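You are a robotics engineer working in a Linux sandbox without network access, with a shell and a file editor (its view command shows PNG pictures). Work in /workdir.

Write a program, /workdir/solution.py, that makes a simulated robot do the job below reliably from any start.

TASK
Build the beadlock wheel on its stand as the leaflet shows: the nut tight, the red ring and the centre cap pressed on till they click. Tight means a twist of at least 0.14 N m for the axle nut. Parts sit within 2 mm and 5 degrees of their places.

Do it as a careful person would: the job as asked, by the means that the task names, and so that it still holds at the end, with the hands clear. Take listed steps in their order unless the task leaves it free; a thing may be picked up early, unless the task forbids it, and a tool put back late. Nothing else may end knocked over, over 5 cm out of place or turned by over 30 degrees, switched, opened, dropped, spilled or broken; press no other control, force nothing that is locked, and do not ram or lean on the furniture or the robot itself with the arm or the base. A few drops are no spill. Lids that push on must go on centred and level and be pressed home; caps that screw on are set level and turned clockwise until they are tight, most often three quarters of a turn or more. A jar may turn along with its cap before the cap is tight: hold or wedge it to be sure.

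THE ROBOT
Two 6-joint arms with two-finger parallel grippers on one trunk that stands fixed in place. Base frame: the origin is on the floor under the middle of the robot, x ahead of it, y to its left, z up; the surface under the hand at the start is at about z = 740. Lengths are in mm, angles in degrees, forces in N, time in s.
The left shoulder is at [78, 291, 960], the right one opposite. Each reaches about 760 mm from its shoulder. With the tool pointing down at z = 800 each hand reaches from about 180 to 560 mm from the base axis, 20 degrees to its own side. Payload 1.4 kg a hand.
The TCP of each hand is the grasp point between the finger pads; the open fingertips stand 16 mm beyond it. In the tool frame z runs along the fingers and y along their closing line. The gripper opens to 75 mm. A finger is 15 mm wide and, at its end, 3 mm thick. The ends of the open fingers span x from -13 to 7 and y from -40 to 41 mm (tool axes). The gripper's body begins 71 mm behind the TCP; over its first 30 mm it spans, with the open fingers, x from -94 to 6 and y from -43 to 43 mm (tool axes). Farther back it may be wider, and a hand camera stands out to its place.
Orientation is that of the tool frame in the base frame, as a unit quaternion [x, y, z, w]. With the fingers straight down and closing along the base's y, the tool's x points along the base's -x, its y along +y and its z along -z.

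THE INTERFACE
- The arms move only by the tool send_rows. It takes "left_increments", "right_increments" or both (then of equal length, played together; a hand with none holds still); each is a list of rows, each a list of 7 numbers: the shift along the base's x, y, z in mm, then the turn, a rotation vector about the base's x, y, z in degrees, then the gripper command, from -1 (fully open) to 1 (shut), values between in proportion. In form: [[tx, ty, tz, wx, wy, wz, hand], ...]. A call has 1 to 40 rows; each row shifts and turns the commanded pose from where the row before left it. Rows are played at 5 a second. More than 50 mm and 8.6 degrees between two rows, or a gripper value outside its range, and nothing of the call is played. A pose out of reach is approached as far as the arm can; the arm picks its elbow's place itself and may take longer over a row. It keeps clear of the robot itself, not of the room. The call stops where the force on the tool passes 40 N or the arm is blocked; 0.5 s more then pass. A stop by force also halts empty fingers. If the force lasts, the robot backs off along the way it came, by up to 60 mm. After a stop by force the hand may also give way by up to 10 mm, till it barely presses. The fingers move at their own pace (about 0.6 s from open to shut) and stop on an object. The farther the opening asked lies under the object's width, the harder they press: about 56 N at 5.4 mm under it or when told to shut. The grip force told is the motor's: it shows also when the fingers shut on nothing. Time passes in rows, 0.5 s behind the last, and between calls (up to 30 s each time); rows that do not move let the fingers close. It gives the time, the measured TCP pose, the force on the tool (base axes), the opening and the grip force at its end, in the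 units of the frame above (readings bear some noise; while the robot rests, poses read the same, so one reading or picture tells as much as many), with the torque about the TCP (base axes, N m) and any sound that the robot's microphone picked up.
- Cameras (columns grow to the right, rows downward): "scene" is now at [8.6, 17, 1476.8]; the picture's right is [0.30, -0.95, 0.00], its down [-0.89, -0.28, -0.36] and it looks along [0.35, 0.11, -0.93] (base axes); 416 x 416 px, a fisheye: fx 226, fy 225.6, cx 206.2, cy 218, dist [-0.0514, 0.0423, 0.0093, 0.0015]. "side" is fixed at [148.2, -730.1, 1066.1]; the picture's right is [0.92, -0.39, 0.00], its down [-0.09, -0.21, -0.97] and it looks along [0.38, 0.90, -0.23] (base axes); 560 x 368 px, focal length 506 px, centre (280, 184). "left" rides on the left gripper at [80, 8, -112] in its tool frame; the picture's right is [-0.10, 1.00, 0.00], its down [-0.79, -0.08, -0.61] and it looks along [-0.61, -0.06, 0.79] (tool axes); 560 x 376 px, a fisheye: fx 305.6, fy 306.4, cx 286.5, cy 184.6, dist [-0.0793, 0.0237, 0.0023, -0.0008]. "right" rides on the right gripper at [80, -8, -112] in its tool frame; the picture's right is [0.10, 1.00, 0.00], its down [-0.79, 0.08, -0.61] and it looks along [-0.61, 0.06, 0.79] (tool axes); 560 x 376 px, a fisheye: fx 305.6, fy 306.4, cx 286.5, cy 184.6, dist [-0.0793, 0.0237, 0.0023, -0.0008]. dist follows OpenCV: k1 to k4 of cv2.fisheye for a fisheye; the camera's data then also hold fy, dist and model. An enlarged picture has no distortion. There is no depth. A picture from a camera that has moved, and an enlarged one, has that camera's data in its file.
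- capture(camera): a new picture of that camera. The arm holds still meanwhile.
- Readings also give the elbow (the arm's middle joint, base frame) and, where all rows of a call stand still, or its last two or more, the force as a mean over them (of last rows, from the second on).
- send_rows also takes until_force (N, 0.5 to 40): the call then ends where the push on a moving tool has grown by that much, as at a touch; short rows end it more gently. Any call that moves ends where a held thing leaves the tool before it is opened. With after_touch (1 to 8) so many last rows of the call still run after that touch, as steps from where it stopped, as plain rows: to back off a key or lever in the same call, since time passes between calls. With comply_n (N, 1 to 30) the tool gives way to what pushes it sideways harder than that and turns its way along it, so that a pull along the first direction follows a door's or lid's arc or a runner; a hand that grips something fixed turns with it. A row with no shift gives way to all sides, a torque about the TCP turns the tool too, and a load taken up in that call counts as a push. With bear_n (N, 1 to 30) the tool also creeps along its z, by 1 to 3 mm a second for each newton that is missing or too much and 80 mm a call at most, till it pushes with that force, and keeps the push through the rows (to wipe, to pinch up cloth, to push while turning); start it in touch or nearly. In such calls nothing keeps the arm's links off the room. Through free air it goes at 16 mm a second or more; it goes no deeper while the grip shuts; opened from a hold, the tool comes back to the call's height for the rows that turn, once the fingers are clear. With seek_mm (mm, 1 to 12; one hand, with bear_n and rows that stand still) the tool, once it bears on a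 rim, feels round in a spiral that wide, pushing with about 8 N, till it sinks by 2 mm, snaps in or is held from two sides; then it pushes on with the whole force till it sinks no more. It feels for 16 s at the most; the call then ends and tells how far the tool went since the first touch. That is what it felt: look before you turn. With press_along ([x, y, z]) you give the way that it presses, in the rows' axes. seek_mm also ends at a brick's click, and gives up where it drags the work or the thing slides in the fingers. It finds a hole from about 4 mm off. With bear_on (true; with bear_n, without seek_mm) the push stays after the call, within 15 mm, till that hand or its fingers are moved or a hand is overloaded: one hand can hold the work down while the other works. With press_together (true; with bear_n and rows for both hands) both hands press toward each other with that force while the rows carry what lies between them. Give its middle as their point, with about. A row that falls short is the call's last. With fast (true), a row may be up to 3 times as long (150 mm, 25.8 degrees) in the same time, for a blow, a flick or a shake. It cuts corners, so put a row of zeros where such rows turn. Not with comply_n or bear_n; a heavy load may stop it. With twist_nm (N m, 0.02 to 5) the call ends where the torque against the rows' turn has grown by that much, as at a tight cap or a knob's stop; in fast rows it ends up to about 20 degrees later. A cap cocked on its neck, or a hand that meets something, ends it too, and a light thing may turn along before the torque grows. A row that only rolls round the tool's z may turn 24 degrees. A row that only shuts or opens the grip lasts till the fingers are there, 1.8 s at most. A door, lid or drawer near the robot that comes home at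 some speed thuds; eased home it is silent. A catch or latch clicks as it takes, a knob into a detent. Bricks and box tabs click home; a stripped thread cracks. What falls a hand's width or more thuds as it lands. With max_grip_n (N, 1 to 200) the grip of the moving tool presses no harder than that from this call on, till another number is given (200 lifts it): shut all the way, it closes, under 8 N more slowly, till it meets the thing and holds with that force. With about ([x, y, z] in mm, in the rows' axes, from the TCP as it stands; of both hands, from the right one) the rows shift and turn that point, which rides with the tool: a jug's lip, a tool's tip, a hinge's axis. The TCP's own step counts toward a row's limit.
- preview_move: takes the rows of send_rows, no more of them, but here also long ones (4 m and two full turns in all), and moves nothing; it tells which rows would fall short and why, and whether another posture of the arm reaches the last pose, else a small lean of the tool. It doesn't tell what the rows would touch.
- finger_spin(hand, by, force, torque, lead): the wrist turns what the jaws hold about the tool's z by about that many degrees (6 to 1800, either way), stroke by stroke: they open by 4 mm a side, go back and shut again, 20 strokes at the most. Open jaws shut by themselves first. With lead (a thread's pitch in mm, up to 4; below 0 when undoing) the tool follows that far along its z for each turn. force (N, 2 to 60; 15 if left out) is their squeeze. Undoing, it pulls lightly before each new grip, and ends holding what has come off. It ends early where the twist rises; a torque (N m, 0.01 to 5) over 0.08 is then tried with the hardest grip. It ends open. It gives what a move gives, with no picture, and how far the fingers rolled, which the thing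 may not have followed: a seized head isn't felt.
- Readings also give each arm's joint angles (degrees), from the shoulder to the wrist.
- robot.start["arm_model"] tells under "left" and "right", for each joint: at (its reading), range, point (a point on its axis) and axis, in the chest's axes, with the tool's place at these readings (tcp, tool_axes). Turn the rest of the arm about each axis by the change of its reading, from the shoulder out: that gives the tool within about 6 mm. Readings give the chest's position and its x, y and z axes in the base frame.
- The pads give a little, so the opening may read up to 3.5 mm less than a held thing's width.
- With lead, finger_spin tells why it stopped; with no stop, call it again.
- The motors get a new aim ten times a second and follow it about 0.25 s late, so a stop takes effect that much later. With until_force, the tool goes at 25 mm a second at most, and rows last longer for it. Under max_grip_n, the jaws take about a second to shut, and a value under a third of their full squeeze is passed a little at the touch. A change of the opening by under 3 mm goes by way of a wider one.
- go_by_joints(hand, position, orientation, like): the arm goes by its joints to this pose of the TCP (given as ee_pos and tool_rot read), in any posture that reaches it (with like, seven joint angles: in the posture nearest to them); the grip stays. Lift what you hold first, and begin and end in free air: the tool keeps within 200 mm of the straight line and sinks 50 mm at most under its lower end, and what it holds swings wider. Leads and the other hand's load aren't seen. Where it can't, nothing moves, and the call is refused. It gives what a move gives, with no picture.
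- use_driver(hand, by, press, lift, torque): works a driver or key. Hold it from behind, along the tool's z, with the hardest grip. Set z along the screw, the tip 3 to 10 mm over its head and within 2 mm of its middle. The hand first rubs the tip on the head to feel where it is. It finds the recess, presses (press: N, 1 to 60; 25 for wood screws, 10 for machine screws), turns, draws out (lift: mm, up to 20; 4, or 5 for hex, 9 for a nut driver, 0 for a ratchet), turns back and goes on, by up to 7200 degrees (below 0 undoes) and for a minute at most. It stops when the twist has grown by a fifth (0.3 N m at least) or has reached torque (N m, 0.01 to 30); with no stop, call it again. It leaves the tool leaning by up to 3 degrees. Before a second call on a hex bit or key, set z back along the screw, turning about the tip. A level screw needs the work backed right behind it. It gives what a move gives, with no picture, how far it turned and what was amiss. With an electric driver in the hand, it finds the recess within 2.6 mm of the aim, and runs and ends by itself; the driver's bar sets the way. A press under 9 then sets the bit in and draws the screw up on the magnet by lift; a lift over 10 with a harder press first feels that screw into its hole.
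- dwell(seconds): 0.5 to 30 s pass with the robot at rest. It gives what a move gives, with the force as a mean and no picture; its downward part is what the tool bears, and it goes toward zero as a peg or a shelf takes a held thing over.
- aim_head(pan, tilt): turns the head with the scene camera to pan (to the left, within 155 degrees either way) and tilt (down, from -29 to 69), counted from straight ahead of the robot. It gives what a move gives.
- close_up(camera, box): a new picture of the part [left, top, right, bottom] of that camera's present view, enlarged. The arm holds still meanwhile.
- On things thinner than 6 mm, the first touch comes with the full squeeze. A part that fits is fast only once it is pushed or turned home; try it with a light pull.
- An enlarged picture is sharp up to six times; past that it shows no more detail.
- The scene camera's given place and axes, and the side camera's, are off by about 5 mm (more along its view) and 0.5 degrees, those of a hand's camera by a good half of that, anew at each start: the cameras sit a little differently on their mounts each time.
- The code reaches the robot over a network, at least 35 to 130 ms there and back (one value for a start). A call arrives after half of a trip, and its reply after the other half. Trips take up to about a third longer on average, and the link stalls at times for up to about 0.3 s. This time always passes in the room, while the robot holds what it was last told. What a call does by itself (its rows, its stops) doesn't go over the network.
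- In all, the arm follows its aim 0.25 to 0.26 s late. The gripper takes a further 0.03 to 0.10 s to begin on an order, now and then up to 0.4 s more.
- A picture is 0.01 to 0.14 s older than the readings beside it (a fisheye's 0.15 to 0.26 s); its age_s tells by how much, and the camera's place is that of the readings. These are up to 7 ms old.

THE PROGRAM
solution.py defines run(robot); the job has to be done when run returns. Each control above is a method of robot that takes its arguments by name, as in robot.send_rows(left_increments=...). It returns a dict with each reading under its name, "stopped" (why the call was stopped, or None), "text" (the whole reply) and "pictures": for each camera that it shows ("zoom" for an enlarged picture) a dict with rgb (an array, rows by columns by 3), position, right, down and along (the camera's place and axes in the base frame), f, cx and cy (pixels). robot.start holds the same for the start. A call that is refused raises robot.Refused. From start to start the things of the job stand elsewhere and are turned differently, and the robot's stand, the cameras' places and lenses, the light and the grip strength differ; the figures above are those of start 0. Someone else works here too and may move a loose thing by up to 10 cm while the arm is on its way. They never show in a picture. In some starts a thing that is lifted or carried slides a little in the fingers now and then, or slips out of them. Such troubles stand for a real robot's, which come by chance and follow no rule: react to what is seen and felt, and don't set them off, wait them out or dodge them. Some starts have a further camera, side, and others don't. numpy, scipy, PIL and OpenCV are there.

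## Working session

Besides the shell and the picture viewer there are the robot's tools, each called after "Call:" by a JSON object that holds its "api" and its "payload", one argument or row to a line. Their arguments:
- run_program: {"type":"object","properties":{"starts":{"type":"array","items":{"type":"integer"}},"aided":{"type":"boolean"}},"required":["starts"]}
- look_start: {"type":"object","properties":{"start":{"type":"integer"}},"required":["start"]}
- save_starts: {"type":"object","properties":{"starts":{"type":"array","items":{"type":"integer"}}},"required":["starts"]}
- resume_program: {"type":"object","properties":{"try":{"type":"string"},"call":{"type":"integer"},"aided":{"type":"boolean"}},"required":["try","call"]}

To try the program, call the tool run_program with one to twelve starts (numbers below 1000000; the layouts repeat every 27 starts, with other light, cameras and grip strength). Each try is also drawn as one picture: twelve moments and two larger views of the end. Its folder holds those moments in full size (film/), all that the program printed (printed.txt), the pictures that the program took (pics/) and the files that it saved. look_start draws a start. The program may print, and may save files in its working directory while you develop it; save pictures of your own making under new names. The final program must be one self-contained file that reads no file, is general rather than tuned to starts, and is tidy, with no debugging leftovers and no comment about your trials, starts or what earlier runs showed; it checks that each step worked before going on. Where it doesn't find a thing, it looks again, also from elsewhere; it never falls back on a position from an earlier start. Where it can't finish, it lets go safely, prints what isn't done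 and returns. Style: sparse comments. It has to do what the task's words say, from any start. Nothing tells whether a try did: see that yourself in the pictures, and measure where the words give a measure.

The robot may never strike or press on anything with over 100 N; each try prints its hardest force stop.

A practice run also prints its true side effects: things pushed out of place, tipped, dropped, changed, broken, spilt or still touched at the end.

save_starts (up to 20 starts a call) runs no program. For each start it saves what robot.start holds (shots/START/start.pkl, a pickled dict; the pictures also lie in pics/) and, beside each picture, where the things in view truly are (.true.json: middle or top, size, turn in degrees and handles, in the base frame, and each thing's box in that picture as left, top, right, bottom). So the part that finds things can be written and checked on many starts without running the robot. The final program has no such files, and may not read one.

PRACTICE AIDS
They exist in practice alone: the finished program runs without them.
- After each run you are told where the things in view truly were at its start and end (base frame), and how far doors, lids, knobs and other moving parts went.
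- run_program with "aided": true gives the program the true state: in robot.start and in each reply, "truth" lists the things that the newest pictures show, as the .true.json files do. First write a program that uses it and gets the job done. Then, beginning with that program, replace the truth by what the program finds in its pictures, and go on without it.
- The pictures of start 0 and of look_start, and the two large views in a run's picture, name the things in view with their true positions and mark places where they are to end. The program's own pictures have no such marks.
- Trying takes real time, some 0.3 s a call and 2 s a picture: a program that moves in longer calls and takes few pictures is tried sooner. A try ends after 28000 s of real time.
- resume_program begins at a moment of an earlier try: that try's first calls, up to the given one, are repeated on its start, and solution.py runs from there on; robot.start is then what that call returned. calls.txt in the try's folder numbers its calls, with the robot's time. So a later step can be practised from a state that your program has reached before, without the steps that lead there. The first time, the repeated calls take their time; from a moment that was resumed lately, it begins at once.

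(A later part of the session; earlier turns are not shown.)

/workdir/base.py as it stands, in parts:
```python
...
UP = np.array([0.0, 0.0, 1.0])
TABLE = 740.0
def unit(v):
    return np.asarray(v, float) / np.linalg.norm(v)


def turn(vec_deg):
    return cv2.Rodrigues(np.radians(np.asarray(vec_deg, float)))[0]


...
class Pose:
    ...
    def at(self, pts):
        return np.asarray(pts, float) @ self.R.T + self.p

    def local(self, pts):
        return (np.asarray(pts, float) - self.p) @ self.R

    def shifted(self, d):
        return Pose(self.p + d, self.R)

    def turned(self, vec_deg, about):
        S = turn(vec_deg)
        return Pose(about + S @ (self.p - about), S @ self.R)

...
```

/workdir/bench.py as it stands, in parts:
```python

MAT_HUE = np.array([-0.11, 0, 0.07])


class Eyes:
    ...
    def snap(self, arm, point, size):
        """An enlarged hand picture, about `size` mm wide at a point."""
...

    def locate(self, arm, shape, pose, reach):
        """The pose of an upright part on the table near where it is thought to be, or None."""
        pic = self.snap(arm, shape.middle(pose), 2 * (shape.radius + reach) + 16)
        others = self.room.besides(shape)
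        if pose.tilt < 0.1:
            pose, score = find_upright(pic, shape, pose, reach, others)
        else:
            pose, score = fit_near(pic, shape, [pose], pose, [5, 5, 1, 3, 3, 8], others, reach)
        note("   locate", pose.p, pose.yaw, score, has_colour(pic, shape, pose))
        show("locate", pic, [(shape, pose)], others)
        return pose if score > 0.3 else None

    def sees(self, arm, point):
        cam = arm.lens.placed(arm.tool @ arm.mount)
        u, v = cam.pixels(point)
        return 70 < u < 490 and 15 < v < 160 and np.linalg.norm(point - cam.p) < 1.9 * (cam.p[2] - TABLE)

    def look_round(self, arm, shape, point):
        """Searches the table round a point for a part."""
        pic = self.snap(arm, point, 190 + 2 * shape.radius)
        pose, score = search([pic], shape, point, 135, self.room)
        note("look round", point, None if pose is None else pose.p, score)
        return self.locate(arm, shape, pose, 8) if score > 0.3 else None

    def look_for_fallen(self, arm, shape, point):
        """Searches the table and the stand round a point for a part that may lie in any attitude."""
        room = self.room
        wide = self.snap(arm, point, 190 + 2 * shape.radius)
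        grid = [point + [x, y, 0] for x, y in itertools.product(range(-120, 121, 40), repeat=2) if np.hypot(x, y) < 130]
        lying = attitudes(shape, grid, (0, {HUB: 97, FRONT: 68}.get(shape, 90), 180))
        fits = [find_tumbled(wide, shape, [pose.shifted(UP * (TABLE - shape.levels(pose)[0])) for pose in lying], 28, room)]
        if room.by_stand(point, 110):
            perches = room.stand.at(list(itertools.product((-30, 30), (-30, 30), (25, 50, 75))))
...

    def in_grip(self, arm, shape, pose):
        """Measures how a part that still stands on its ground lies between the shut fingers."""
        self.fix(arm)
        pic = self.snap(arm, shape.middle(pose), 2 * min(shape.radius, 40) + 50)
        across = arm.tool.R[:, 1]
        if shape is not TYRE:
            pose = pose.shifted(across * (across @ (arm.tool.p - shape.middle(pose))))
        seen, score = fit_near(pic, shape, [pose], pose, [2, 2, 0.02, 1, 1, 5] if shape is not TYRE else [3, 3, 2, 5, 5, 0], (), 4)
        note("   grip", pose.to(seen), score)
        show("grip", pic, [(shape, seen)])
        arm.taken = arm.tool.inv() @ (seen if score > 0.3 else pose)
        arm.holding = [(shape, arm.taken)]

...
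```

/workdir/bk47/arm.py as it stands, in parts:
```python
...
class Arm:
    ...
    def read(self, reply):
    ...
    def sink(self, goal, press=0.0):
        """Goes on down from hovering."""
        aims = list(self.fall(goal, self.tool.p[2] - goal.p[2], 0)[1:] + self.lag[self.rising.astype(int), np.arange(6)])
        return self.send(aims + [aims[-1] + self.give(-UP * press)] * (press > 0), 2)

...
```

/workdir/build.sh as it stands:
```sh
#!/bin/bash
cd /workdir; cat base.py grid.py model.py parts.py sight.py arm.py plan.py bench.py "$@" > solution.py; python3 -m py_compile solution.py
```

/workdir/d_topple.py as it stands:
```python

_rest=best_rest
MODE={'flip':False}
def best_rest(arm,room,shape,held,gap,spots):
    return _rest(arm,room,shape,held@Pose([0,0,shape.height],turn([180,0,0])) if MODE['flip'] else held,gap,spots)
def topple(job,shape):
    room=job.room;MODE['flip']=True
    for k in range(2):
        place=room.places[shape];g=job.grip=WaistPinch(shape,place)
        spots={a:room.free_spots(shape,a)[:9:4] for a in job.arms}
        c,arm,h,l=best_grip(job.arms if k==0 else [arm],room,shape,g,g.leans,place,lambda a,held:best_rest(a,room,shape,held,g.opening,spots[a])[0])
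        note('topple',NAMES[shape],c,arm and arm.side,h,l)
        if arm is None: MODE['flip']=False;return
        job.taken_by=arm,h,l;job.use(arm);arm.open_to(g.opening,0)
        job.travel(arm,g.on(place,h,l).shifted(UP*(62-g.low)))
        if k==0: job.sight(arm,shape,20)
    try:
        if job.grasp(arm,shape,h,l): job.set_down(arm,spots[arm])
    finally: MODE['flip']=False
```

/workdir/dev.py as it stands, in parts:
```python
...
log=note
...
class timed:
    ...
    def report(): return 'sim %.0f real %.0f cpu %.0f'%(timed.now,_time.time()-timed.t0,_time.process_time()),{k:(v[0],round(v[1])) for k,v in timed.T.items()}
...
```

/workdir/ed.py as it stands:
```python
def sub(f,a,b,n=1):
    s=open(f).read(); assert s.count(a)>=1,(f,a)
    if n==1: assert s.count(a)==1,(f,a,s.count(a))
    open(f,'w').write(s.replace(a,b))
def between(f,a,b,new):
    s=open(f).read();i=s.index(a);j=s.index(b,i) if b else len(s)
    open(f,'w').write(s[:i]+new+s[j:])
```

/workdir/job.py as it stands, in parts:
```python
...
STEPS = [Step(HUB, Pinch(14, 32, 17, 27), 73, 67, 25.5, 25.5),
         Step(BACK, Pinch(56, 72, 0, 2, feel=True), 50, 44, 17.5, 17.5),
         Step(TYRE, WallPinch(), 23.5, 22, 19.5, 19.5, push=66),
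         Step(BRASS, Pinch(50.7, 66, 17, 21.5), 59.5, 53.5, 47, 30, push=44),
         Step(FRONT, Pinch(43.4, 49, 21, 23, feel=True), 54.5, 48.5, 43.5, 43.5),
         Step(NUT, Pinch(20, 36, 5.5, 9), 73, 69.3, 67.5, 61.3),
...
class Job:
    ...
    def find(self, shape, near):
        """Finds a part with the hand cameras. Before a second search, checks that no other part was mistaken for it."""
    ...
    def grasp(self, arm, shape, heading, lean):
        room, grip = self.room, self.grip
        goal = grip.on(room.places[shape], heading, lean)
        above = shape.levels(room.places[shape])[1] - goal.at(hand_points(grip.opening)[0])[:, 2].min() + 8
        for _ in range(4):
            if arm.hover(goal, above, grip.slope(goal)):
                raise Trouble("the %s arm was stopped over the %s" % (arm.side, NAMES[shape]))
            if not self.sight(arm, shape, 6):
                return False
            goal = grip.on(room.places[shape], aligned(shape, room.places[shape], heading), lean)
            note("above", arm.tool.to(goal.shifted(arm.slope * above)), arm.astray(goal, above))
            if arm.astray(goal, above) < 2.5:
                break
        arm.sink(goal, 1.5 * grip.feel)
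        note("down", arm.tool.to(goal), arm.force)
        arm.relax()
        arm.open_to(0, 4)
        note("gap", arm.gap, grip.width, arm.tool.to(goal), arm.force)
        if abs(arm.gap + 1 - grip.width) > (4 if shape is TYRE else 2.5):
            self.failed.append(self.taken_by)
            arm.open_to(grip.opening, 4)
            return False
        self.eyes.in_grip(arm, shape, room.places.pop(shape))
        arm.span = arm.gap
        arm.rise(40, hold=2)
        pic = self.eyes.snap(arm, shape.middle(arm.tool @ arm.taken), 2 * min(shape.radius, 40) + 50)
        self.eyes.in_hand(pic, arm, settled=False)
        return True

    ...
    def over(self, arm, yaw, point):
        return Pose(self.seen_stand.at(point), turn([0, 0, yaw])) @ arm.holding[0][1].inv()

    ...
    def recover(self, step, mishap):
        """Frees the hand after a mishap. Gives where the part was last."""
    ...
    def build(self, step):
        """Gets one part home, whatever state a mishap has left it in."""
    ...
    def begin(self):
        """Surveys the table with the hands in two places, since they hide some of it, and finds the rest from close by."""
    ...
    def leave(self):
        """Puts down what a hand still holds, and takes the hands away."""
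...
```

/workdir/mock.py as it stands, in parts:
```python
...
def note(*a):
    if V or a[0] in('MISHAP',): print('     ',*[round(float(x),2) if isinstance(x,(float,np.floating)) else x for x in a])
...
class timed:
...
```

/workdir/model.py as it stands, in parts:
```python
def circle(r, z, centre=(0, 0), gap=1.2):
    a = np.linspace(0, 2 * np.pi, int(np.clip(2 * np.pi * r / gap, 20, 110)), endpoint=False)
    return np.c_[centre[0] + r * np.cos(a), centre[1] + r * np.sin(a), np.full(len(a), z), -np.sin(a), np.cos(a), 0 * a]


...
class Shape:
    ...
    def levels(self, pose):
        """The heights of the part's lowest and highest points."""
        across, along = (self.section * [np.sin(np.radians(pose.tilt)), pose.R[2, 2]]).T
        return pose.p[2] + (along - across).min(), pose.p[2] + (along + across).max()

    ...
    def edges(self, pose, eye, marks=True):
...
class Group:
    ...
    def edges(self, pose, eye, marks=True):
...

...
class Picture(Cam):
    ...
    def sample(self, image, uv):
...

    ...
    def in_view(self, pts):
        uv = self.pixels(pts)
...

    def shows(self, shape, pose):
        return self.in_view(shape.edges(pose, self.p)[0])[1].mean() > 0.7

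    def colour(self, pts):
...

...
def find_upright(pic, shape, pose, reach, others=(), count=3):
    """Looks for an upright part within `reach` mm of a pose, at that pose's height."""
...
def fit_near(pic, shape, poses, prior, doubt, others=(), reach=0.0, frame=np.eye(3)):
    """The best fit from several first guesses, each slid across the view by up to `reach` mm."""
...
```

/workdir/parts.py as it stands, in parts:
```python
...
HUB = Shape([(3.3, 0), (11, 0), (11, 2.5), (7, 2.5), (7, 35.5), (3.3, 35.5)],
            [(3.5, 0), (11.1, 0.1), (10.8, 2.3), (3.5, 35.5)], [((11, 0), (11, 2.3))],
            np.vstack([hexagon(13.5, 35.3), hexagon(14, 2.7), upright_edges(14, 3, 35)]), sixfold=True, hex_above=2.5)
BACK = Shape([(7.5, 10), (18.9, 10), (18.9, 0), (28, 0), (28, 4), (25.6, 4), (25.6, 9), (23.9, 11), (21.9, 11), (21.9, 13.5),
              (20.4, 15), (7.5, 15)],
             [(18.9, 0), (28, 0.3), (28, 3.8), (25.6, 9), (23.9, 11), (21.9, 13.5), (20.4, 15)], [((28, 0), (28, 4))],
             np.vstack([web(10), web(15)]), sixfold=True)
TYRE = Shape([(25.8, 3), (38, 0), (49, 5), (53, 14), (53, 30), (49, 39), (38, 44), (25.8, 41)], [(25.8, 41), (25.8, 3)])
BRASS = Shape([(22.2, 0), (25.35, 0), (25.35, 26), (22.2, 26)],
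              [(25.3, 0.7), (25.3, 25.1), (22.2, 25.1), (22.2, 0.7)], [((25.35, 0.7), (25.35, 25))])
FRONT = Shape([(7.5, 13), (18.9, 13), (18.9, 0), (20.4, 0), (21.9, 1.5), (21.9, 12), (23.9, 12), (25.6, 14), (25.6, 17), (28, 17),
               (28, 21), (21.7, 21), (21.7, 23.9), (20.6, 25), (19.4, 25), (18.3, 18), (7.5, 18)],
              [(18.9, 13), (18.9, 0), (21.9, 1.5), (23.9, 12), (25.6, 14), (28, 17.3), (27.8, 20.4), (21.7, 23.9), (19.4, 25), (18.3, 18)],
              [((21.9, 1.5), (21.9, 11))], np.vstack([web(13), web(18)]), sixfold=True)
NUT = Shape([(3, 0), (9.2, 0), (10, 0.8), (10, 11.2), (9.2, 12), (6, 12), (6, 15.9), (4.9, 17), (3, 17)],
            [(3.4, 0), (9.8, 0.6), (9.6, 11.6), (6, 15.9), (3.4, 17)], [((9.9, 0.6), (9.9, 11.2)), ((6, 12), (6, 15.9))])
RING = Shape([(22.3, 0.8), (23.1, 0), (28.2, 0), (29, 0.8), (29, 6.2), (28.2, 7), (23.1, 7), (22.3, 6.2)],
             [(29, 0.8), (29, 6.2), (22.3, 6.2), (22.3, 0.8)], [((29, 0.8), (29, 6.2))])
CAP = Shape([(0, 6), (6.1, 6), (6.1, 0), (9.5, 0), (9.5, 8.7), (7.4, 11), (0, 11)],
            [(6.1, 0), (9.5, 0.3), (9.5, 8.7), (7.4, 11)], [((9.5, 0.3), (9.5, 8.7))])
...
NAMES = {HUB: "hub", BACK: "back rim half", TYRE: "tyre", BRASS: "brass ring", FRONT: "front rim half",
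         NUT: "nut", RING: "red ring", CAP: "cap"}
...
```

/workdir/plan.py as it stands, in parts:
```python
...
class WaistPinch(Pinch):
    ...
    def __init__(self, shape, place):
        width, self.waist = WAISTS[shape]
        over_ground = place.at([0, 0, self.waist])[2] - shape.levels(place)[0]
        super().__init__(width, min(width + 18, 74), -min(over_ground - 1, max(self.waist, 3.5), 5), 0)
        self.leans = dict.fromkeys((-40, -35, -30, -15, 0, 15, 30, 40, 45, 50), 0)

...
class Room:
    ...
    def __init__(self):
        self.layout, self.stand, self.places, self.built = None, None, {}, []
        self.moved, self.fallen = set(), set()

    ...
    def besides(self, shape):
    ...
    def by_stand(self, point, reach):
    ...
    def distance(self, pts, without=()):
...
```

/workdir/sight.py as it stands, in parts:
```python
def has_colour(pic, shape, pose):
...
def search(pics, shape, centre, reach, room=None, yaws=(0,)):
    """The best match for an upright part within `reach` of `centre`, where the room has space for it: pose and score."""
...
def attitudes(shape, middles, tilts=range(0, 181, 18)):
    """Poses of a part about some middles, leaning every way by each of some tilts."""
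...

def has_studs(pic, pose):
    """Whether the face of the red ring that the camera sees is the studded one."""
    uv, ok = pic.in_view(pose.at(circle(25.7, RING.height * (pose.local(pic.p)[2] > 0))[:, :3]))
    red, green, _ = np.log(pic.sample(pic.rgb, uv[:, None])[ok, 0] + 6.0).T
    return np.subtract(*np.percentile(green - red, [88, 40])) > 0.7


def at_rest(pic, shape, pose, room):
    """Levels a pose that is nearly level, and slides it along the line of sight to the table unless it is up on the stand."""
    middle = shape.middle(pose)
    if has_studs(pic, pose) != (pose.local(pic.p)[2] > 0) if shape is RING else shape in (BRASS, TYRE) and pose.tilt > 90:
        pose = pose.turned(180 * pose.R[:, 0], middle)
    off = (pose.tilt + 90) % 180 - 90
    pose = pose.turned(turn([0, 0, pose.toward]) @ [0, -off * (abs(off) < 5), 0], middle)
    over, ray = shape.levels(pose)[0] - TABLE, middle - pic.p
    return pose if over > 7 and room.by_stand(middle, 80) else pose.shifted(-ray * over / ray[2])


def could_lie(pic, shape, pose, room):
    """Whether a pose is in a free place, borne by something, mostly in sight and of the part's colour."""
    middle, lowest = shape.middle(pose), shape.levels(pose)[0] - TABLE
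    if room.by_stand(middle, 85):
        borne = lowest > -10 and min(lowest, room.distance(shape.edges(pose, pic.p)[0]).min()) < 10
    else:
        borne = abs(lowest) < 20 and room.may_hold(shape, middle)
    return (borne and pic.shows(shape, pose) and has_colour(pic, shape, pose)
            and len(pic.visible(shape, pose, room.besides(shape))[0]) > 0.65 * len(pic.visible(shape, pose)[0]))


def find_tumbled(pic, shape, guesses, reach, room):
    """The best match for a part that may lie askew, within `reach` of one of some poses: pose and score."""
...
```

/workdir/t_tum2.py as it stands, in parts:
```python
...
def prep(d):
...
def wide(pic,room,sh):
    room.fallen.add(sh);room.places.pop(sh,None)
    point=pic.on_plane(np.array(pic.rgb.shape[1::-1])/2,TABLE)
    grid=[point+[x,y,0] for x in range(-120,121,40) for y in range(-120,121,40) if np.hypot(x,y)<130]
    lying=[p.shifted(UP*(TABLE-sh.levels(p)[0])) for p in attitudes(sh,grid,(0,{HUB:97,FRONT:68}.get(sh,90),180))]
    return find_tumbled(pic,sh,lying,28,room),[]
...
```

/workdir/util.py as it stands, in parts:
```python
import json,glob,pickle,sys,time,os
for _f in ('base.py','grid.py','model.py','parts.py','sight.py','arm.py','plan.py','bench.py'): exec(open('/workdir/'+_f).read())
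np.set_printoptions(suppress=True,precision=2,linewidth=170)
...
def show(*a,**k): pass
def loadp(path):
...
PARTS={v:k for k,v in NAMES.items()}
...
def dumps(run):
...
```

View /workdir/v/a.png

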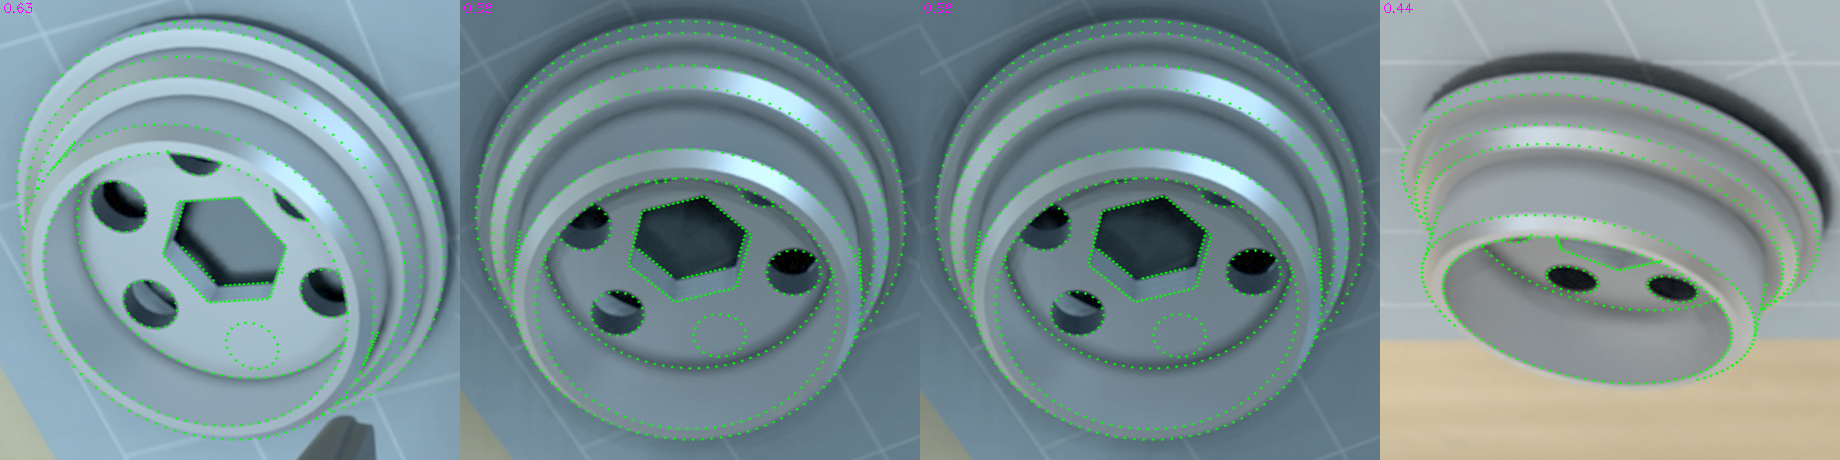

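```bash
cd /workdir && python3 - <<'E'
from ed import *
between('sight.py','def has_studs','    off = (pose.tilt','''def wrong_face(pic, shape, pose):
    """Whether a pose of a part with like outlines at both ends must be turned over. Only the red ring's top has studs."""
    if shape is not RING:
        return shape is BRASS and pose.tilt > 90
    facing = unit(pose.local(pic.p))[2]
    uv, ok = pic.in_view(pose.at(circle(25.7, RING.height * (facing > 0))[:, :3]))
    if abs(facing) < 0.35 or ok.mean() < 0.5:
        return False
    red, green, _ = np.log(pic.sample(pic.rgb, uv[ok, None])[:, 0] + 6.0).T
    return (np.ptp(np.percentile(green - red, [40, 88])) > 0.7) != (facing > 0)


def at_rest(pic, shape, pose, room):
    """Levels a pose that is nearly level, and slides it along the line of sight to the table unless it is up on the stand."""
    middle = shape.middle(pose)
    pose = pose.turned(180 * pose.R[:, 0] * wrong_face(pic, shape, pose), middle)
''')
sub('sight.py','min(lowest, room.distance(shape.edges(pose, pic.p)[0]).min()) < 10','min(lowest - 3, room.distance(np.array([[*middle[:2], TABLE + lowest]]))[0]) < 7')
sub('model.py','''        return self.in_view(shape.edges(pose, self.p)[0])[1].mean() > 0.7''','''        return self.in_view(shape.edges(pose, self.p)[0])[1].mean() > 0.7''')
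between('bench.py','    def locate(','    def sees(','''    def locate(self, arm, shape, pose, reach):
        """The pose of a part near where it is thought to be, or None."""
        room, others = self.room, self.room.besides(shape)
        pic = self.snap(arm, shape.middle(pose), 2 * (shape.radius + reach) + 16)
        if pose.tilt < 0.1:
            pose, score = find_upright(pic, shape, pose, reach, others)
        else:
            pose, score = fit_near(pic, shape, [pose], None, [5, 5, 1, 6, 6, 8], others, reach)
        if shape in room.handled:
            if reach > 10:
                rival, merit = find_tumbled(pic, shape, attitudes(shape, [shape.middle(pose)]), reach, room)
                note("   rival", rival and rival.tilt, merit, score)
                if merit > max(score + 0.06, SURE[shape]):
                    pose, score = rival, merit
            pose = at_rest(pic, shape, pose, room)
        note("   locate", pose.p, pose.yaw, pose.tilt, score, has_colour(pic, shape, pose))
        show("locate", pic, [(shape, pose)], others)
        return pose if score > 0.3 else None

''')
between('bench.py','    def look_round(','    def in_grip(','''    def look_round(self, arm, shape, point):
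        """Searches round a point for a part."""
        pic = self.snap(arm, point, 190 + 2 * shape.radius)
        for pose in fallen_guesses(pic, shape, point, self.room) if shape in self.room.handled else ():
            close = self.snap(arm, shape.middle(pose), 2 * shape.radius + 80)
            pose, score = find_tumbled(close, shape, [pose, *attitudes(shape, [shape.middle(pose)])], 10, self.room)
            note("   close", pose and shape.middle(pose), pose and pose.tilt, score)
            if score > SURE[shape]:
                show("fallen", close, [(shape, pose)], self.room.besides(shape))
                return at_rest(close, shape, pose, self.room)
        pose, score = search([pic], shape, point, 135, self.room)
        note("look round", point, None if pose is None else pose.p, score)
        return self.locate(arm, shape, pose, 8) if score > 0.3 else None

''')
sub('bench.py','MAT_HUE = np.array([-0.11, 0, 0.07])\n','''MAT_HUE = np.array([-0.11, 0, 0.07])
SURE = {HUB: 0.47, BACK: 0.42, BRASS: 0.36, FRONT: 0.47, NUT: 0.38, RING: 0.36, CAP: 0.52}  # least scores for a tumbled part
''')
open('sight.py','a').write('''

def fallen_guesses(pic, shape, point, room):
    """The likeliest poses of a fallen part round a point, on the table and on the stand."""
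    grid = [point + [x, y, 0] for x, y in itertools.product(range(-120, 121, 40), repeat=2) if np.hypot(x, y) < 130]
    lying = attitudes(shape, grid, (0, {HUB: 97, FRONT: 68}.get(shape, 90), 180))
    fits = [find_tumbled(pic, shape, [pose.shifted(UP * (TABLE - shape.levels(pose)[0])) for pose in lying], 28, room)]
    if room.by_stand(point, 110):
        perches = room.stand.at(list(itertools.product((-30, 30), (-30, 30), (25, 50, 75))))
        fits.append(find_tumbled(pic, shape, attitudes(shape, perches), 45, room))
    note("fallen", point, [(pose and shape.middle(pose), pose and round(pose.tilt), round(score, 2)) for pose, score in fits])
    return [pose for pose, score in sorted(fits, key=lambda fit: -fit[1]) if score > 0.35]
''')
sub('plan.py','self.moved, self.fallen = set(), set()','self.moved, self.handled = set(), set()')
sub('plan.py','(-40, -35, -30, -15, 0, 15, 30, 40, 45, 50)','(-45, -40, -35, -30, -15, 0, 15, 30, 40, 45, 50, 55, 60)')
sub('job.py','''        arm.sink(goal, 1.5 * grip.feel)
''','''        room.handled |= {shape} - {TYRE}
        arm.sink(goal, 1.5 * grip.feel)
''')
sub('t_tum2.py','room.fallen','room.handled')
E
cat > t_tum7.py <<'E'
from t_tum4 import *
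k=int(sys.argv[1]);ims=[]
ns={};exec('import numpy as np,cv2,copy,itertools\n'+''.join(open('bk47/'+f).read() for f in('base.py','model.py','parts.py')),ns)
OLD={v:ns[n] for n,v in [(n,globals()[n]) for n in 'HUB BACK BRASS FRONT NUT RING CAP'.split()]}
R={}
for run in sorted(glob.glob('runs/04[67]_*'))[k::2]:
    run=run[5:];D=dumps(run)
    for n,sh in enumerate(NAMES):
        if sh is TYRE: continue
        C=[]
        for d in D:
            if len(d['built'])==n and not d['holding'] and NAMES[sh] in d['places'] and d['mat']:
                P=Pose(*d['places'][NAMES[sh]]);cam=Pose(*d['pose']);v=cam.local(sh.middle(P));uv=v[:2]/v[2]*d['f']+d['c']
                size=560/d['f']*np.linalg.norm(v)
                if np.abs(uv-280).max()<8 and v[2]>0 and abs(size/(2*sh.radius+56)-1)<.15: C.append(d)
        if not C: continue
        pic,room=prep(C[0]);P0=room.places[sh];o=room.besides(sh)
        P,s=find_upright(pic,sh,P0,20,o);OLD[sh].middle=sh.middle;P2,s2=find_upright(pic,OLD[sh],P0,20,o)
        if s<.3: continue
        rv,m=find_tumbled(pic,sh,attitudes(sh,[sh.middle(P)]),20,room)
        rv2,m2=find_tumbled(pic,sh,attitudes(sh,[sh.middle(P)],range(54,181,18)),20,room)
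        x=''
        if sh is RING:
            uv, ok = pic.in_view(P.at(circle(25.7, 7)[:, :3]));red, green, _ = np.log(pic.sample(pic.rgb, uv[ok, None])[:, 0] + 6.0).T;x=np.ptp(np.percentile(green - red, [40, 88])).round(2)
        print(NAMES[sh][:5].ljust(5,'_').replace(' ','_'),run[-3:],'%.2f old %.2f d%.2f'%(s,s2,np.linalg.norm(P.p-P2.p)),'rival %.2f %s'%(m,rv and round(rv.tilt)),'far %.2f %s'%(m2,rv2 and round(rv2.tilt)),x,'BAD'*bool(m>s+.06 and at_rest(pic,sh,rv,room).tilt>1),flush=True)
E
(OMP_NUM_THREADS=1 timeout 560 python3 t_tum7.py 0 > o0.txt 2>&1 & OMP_NUM_THREADS=1 timeout 560 python3 t_tum7.py 1 > o1.txt 2>&1; wait); cat o0.txt o1.txt | sort | awk '{k=$1; n[k]++; a[k]+=$3; b[k]+=$5; d=substr($6,2)+0; if(d>D[k])D[k]=d; if($12>20 && $12<(k~/bras|red/?160:181) && $11-$3>M[k]-1)M[k]=$11-$3+1} END{for(k in n) print k,n[k],a[k]/n[k],b[k]/n[k],D[k],M[k]-1}'; grep -hE 'BAD|Error' o0.txt o1.txt; grep -h ^red o0.txt o1.txt | awk '{printf "%s ",$13}'
```

```text
nut__ 1 0.56 0.56  0.01
hub__ 1 0.59 0.59  -0.39
```

```bash
cd /workdir && python3 - <<'E'
from util import *
D=dumps('047_start219');print({loadp(d['file']).rgb.shape for d in D[:30]})
E
cat o0.txt o1.txt
```

```text
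{(560, 560, 3)}
nut__ 179 0.56 old 0.56 d0.00 rival 0.58 0 far 0.57 174  
hub__ 212 0.59 old 0.59 d0.00 rival 0.20 20 far 0.20 71  
```

```bash
cd /workdir && sed -i 's/np.abs(uv-280).max()<8 and v\[2\]>0 and abs(size\/(2\*sh.radius+56)-1)<.15/np.abs(uv-280).max()<50 and v[2]>0 and 2*sh.radius+45<size<(2*sh.radius+56)*1.5/' t_tum7.py
(OMP_NUM_THREADS=1 timeout 560 python3 t_tum7.py 0 > o0.txt 2>&1 & OMP_NUM_THREADS=1 timeout 560 python3 t_tum7.py 1 > o1.txt 2>&1; wait); cat o0.txt o1.txt | sort | awk '{k=$1; n[k]++; a[k]+=$3; b[k]+=$5; d=substr($6,2)+0; if(d>D[k])D[k]=d; if($12>20 && $12<(k~/bras|red/?160:181) && $11-$3>M[k]-1)M[k]=$11-$3+1} END{for(k in n) print k,n[k],a[k]/n[k],b[k]/n[k],D[k],M[k]-1}'; grep -hE 'BAD|Error' o0.txt o1.txt; grep -h ^red o0.txt o1.txt | awk '{printf "%s ",$13}'; echo; grep -hE '^(nut|cap)' o0.txt | sort
```

```text
back_ 22 0.680455 0.7 0.01 -0.27
front 21 0.705238 0.702857 0.04 -0.34
nut__ 21 0.557143 0.560952 0.78 0.05
hub__ 19 0.500526 0.501579  0.02
red_r 21 0.682381 0.682381  -1
<string>:148: 2 0 0  -1
ret 2 0 0  -1
cap__ 21 0.623333 0.623333  0.06
brass 23 0.667391 0.667391  -0.22
1.89 1.91 1.76 1.88 1.85 1.74 1.82 0.53 1.83 1.91 1.86 1.77 1.07 1.91 1.83 1.03 1.88 1.89 1.76 1.0 1.88 
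cap__ 203 0.67 old 0.67 d0.00 rival 0.69 1 far 0.55 177  
cap__ 206 0.58 old 0.58 d0.00 rival 0.70 1 far 0.53 174  
cap__ 213 0.62 old 0.62 d0.00 rival 0.65 1 far 0.62 180  
cap__ 215 0.62 old 0.62 d0.00 rival 0.64 1 far 0.53 133  
cap__ 217 0.59 old 0.59 d0.00 rival 0.70 1 far 0.60 180  
cap__ 219 0.63 old 0.63 d0.00 rival 0.67 1 far 0.64 180  
cap__ 221 0.69 old 0.69 d0.00 rival 0.40 180 far 0.40 180  
cap__ 223 0.62 old 0.62 d0.00 rival 0.66 1 far 0.57 180  
cap__ 225 0.65 old 0.65 d0.00 rival 0.70 0 far 0.62 177  
cap__ 227 0.70 old 0.70 d0.00 rival 0.70 2 far 0.65 179  
nut__ 203 0.55 old 0.55 d0.00 rival 0.57 1 far 0.52 143  
nut__ 206 0.50 old 0.50 d0.00 rival 0.59 2 far 0.45 150  
nut__ 213 0.63 old 0.63 d0.00 rival 0.65 0 far 0.49 176  
nut__ 215 0.58 old 0.58 d0.00 rival 0.65 2 far 0.49 162  
nut__ 217 0.56 old 0.56 d0.00 rival 0.59 1 far 0.49 175  
nut__ 219 0.56 old 0.56 d0.00 rival 0.62 0 far 0.53 174  
nut__ 221 0.59 old 0.59 d0.00 rival 0.63 0 far 0.49 175  
nut__ 223 0.58 old 0.58 d0.00 rival 0.65 1 far 0.52 138  
nut__ 225 0.60 old 0.60 d0.00 rival 0.60 0 far 0.48 175  
nut__ 227 0.59 old 0.59 d0.00 rival 0.61 0 far 0.52 175  
```

```bash
cd /workdir && cat > t_tum8.py <<'E'
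from t_tum4 import *
def m_cap(pic,P):
    z=CAP.height*(P.local(pic.p)[2]>0)
    return [round(float(pic.colour(P.at(circle(r,z)[:,:3])).mean()-pic.colour(P.at(circle(6.9,z)[:,:3])).mean()),2) for r in(2,4.5)]
def m_ring(pic,P):
    uv, ok = pic.in_view(P.at(circle(25.7, 7*(P.local(pic.p)[2]>0))[:, :3]));red, green, _ = np.log(pic.sample(pic.rgb, uv[ok, None])[:, 0] + 6.0).T
    return round(float(np.abs(np.diff(green-red)).mean()),2)
R={CAP:[],RING:[]}
for run in sorted(glob.glob('runs/04[67]_*')):
    run=run[5:];D=dumps(run)
    for n,sh in((6,RING),(7,CAP)):
        C=[]
        for d in D:
            if len(d['built'])==n and not d['holding'] and NAMES[sh] in d['places'] and d['mat']:
                P=Pose(*d['places'][NAMES[sh]]);cam=Pose(*d['pose']);v=cam.local(sh.middle(P));uv=v[:2]/v[2]*d['f']+d['c']
                size=560/d['f']*np.linalg.norm(v)
                if np.abs(uv-280).max()<50 and v[2]>0 and size<(2*sh.radius+56)*1.5: C.append(d)
        for d in C[:1]+C[-2:-1]:
            pic,room=prep(d);P,s=find_upright(pic,sh,room.places[sh],20)
            if s>.4: R[sh].append((m_cap if sh is CAP else m_ring)(pic,P))
print(np.array(R[CAP]).T);print(R[RING])
for c in cases:
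    sh=PARTS[c['name']]
    if sh in R and c['truth']['tilt']==180:
      for w in('wide','close'):
        pic,room=prep(c[w]);m=np.array(c['truth']['centre']);P,s=find_upright(pic,sh,Pose([*m[:2],TABLE]),20);Q,t=find_upright(pic,sh,Pose([*m[:2],TABLE+sh.height],turn([180,0,0])),20)
        f=m_cap if sh is CAP else m_ring;print(c['name'],w,round(s,2),f(pic,P),round(t,2),f(pic,Q))
E
python3 t_tum8.py 2>&1 | grep -v Warn
```

```text
  ret = ret.dtype.type(ret / rcount)
[[ 0.15  0.03  0.04  0.02  0.13 -0.06  0.03  0.03  0.1   0.08  0.05  0.05  0.08  0.02  0.08  0.    0.05 -0.06  0.09  0.03  0.08  0.09 -0.04  0.01 -0.03 -0.04  0.05
   0.02  0.04 -0.04  0.06  0.02  0.03  0.04 -0.09  0.04  0.02  0.02  0.08  0.05  0.04 -0.03]
 [ 0.15  0.07  0.01 -0.01  0.11 -0.01  0.07  0.06  0.03  0.05  0.    0.02  0.06  0.02  0.03 -0.03  0.01 -0.04  0.05  0.02  0.08  0.03 -0.01  0.01 -0.03 -0.02  0.05
  -0.02  0.01 -0.03  0.04  0.01  0.03 -0.   -0.06  0.02 -0.02 -0.02  0.03  0.03 -0.01 -0.05]]
[0.63, 0.65, 0.65, 0.59, 0.6, 0.61, 0.65, 0.66, 0.5, 0.52, 0.62, 0.64, 0.66, 0.66, 0.65, 0.59, 0.66, 0.54, 0.67, 0.65, 0.45, 0.65, 0.62, 0.5, 0.63, 0.48, 0.65, 0.59, 0.36, 0.61, 0.65, 0.63, 0.63, 0.59, 0.6, 0.48, 0.67, 0.62, 0.48, 0.49, 0.66, 0.61]
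red ring wide 0.7 0.03 0.7 0.03
red ring close 0.83 0.03 0.83 0.03
red ring wide 0.62 0.03 0.63 0.03
red ring close 0.82 0.03 0.82 0.03
red ring wide 0.79 0.05 0.79 0.05
red ring close 0.77 0.05 0.77 0.05
cap wide 0.73 [-0.83, -0.79] 0.8 [-0.98, -0.87]
cap close 0.59 [-0.67, -0.49] 0.56 [-0.53, -0.79]
cap wide 0.7 [-0.66, -0.6] 0.77 [-0.72, -0.79]
cap close 0.62 [-0.49, -0.45] 0.63 [-0.43, -0.68]
cap wide 0.74 [-0.81, -0.78] 0.81 [-0.97, -0.86]
cap close 0.63 [-0.62, -0.5] 0.6 [-0.75, -0.76]
red ring wide 0.71 0.04 0.72 0.04
red ring close 0.73 0.04 0.73 0.05
red ring wide 0.77 0.04 0.77 0.04
red ring close 0.71 0.05 0.71 0.04
red ring wide 0.76 0.05 0.76 0.06
red ring close 0.63 0.06 0.64 0.06
```

```bash
cd /workdir && python3 - <<'E'
from ed import *
between('sight.py','def wrong_face','def at_rest','''def wrong_face(pic, shape, pose):
    """Whether a pose must be turned over, for parts with like outlines at both ends. The ring's top has studs; the cap is hollow below."""
    facing = unit(pose.local(pic.p))[2]
    if shape not in (RING, CAP) or abs(facing) < 0.45:
        return shape is BRASS and pose.tilt > 90

    def colours(r):
        uv, ok = pic.in_view(pose.at(circle(r, shape.height * (facing > 0))[:, :3]))
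        return np.log(pic.sample(pic.rgb, uv[:, None])[ok | (ok.sum() < 5), 0] + 6.0)

    if shape is RING:
        return (np.abs(np.diff(colours(25.7) @ [1, -1, 0])).mean() > 0.17) != (facing > 0)
    return (np.median(colours(3.5)) > np.median(colours(6.9)) - 0.28) != (facing > 0)


''')
E
cat > d_t2.py <<'E'

def run(robot):
    job=Job(timed(robot));job.begin()
    for step in STEPS:
        note('=====',step.name,timed.report())
        try:
            if step.shape is not TYRE: topple(job,step.shape)
        except Trouble as e:
            note('MISHAP topple',repr(e));job.find(step.shape,job.recover(step,e))
        note('=== toppled',job.room.places[step.shape].tilt,timed.report())
        job.build(step)
    job.leave()
E
cat t_right.py; timeout 550 python3 t_right.py 2>&1 | tail -40
```

```text
from mock import *
rng=np.random.default_rng(1)
def lying(shape,p,tilt,az):
    P=Pose([0,0,0],turn([0,0,az])@turn([0,tilt,0]));m=shape.middle(P)
    return P.shifted(np.r_[p[:2]-m[:2],TABLE-shape.levels(P)[0]])
if __name__=='__main__':
  for s in map(int,sys.argv[1:]):
    w=World(s,'plain',rng);job=Job(w);job.eyes.survey(0);room=job.room
    for shape,tilt in((FRONT,180),(FRONT,68),(CAP,180),(CAP,90),(HUB,96),(BRASS,90),(NUT,90),(RING,180)):
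        keep=room.places[shape];place=room.places[shape]=lying(shape,keep.p,tilt,rng.uniform(0,360));g=WaistPinch(shape,place);t=time.time()
        rest=lambda arm,held:best_rest(arm,room,shape,held,g.opening,room.free_spots(shape,arm)[:9:4])
        c,arm,h,l=best_grip(job.arms,room,shape,g,g.leans,place,lambda a,h:rest(a,h)[0])
        if arm:
            held=g.on(place,h,l).inv()@place;T=rest(arm,held)[1]
            print(s,NAMES[shape],tilt,'cost %.1f'%c,arm.side,round(h-arm.bearing(place.p)),l,'-> tilt %.0f'%(T@held).tilt,'%.0fs'%(time.time()-t))
        else: print(s,NAMES[shape],tilt,'NONE',place.p,round(place.toward),'%.0fs'%(time.time()-t))
        room.places[shape]=keep
```

```bash
cd /workdir && sed -i 's/(FRONT,68),(CAP,180)/(BACK,180),(CAP,180)/' t_right.py; (OMP_NUM_THREADS=1 timeout 550 python3 t_right.py 3 14 17 > o0.txt 2>&1 & OMP_NUM_THREADS=1 timeout 550 python3 t_right.py 7 8 0 >o1.txt 2>&1; wait); paste o0.txt o1.txt | expand -t 70; ./build.sh dev.py job.py d_topple.py d_t2.py
```

```text
3 front rim half 180 cost 61.0 left 75 50 -> tilt 85 5s               7 front rim half 180 cost 59.6 left -75 50 -> tilt 85 5s
3 back rim half 180 cost 63.2 right -120 -45 -> tilt 85 2s            7 back rim half 180 cost 57.2 left -60 50 -> tilt 85 5s
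3 cap 180 cost 65.4 right 45 50 -> tilt 90 5s                         7 cap 180 cost 64.5 left -15 50 -> tilt 90 5s
3 cap 90 cost 10.5 right -46 50 -> tilt 5 6s                          7 cap 90 cost 10.3 left 62 50 -> tilt 5 5s
3 hub 96 cost 11.6 left 96 -30 -> tilt 15 6s                          7 hub 96 cost 35.8 right 14 15 -> tilt 60 2s
3 brass ring 90 cost 6.8 right 14 50 -> tilt 0 3s                     7 brass ring 90 cost 5.8 right -8 45 -> tilt 5 7s
3 nut 90 cost 10.2 right 57 50 -> tilt 5 7s                           7 nut 90 cost 43.7 left 110 0 -> tilt 50 3s
3 red ring 180 cost 60.2 right -60 50 -> tilt 85 3s                   7 red ring 180 cost 57.2 right 0 50 -> tilt 85 3s
14 front rim half 180 cost 60.6 right -60 50 -> tilt 85 5s            8 front rim half 180 cost 59.1 right -60 50 -> tilt 85 5s
14 back rim half 180 cost 57.5 left -45 50 -> tilt 85 6s              8 back rim half 180 cost 56.3 right -30 50 -> tilt 85 4s
14 cap 180 cost 66.1 left -60 50 -> tilt 90 4s                        8 cap 180 cost 66.7 right 90 -40 -> tilt 95 6s
14 cap 90 cost 8.8 left -63 50 -> tilt 5 5s                           8 cap 90 cost 8.4 right 74 -35 -> tilt 10 7s
14 hub 96 cost 10.2 left 105 -35 -> tilt 10 5s                        8 hub 96 cost 9.9 right 58 -35 -> tilt 10 7s
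14 brass ring 90 cost 7.6 left -105 -40 -> tilt 5 8s                  8 brass ring 90 cost 6.8 right 13 50 -> tilt 5 3s
14 nut 90 cost 13.6 right 64 40 -> tilt 20 6s                         8 nut 90 NONE [ 680.19 -143.53  750.  ] -70 0s
14 red ring 180 cost 61.9 right 75 -35 -> tilt 90 6s                  8 red ring 180 cost 58.8 right 60 50 -> tilt 85 3s
17 front rim half 180 cost 62.0 left 75 45 -> tilt 90 4s              0 front rim half 180 cost 60.6 right 30 50 -> tilt 85 4s
17 back rim half 180 cost 57.5 left -75 50 -> tilt 85 1s              0 back rim half 180 cost 55.5 left 0 50 -> tilt 85 5s
17 cap 180 cost 67.8 left -60 -40 -> tilt 90 5s                       0 cap 180 cost 66.4 right 90 -40 -> tilt 95 6s
17 cap 90 cost 26.5 left 70 15 -> tilt 35 4s                          0 cap 90 cost 11.7 right 20 45 -> tilt 10 6s
17 hub 96 cost 12.4 left -64 50 -> tilt 5 3s                          0 hub 96 cost 9.5 left -16 45 -> tilt 10 3s
17 brass ring 90 cost 11.0 left -93 -40 -> tilt 5 1s                  0 brass ring 90 cost 21.3 left -17 0 -> tilt 40 3s
17 nut 90 cost 40.3 left 49 0 -> tilt 50 2s                           0 nut 90 cost 10.9 right 7 45 -> tilt 15 9s
17 red ring 180 cost 61.8 left -75 -35 -> tilt 90 3s                  0 red ring 180 cost 61.5 right -90 -35 -> tilt 90 6s
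```

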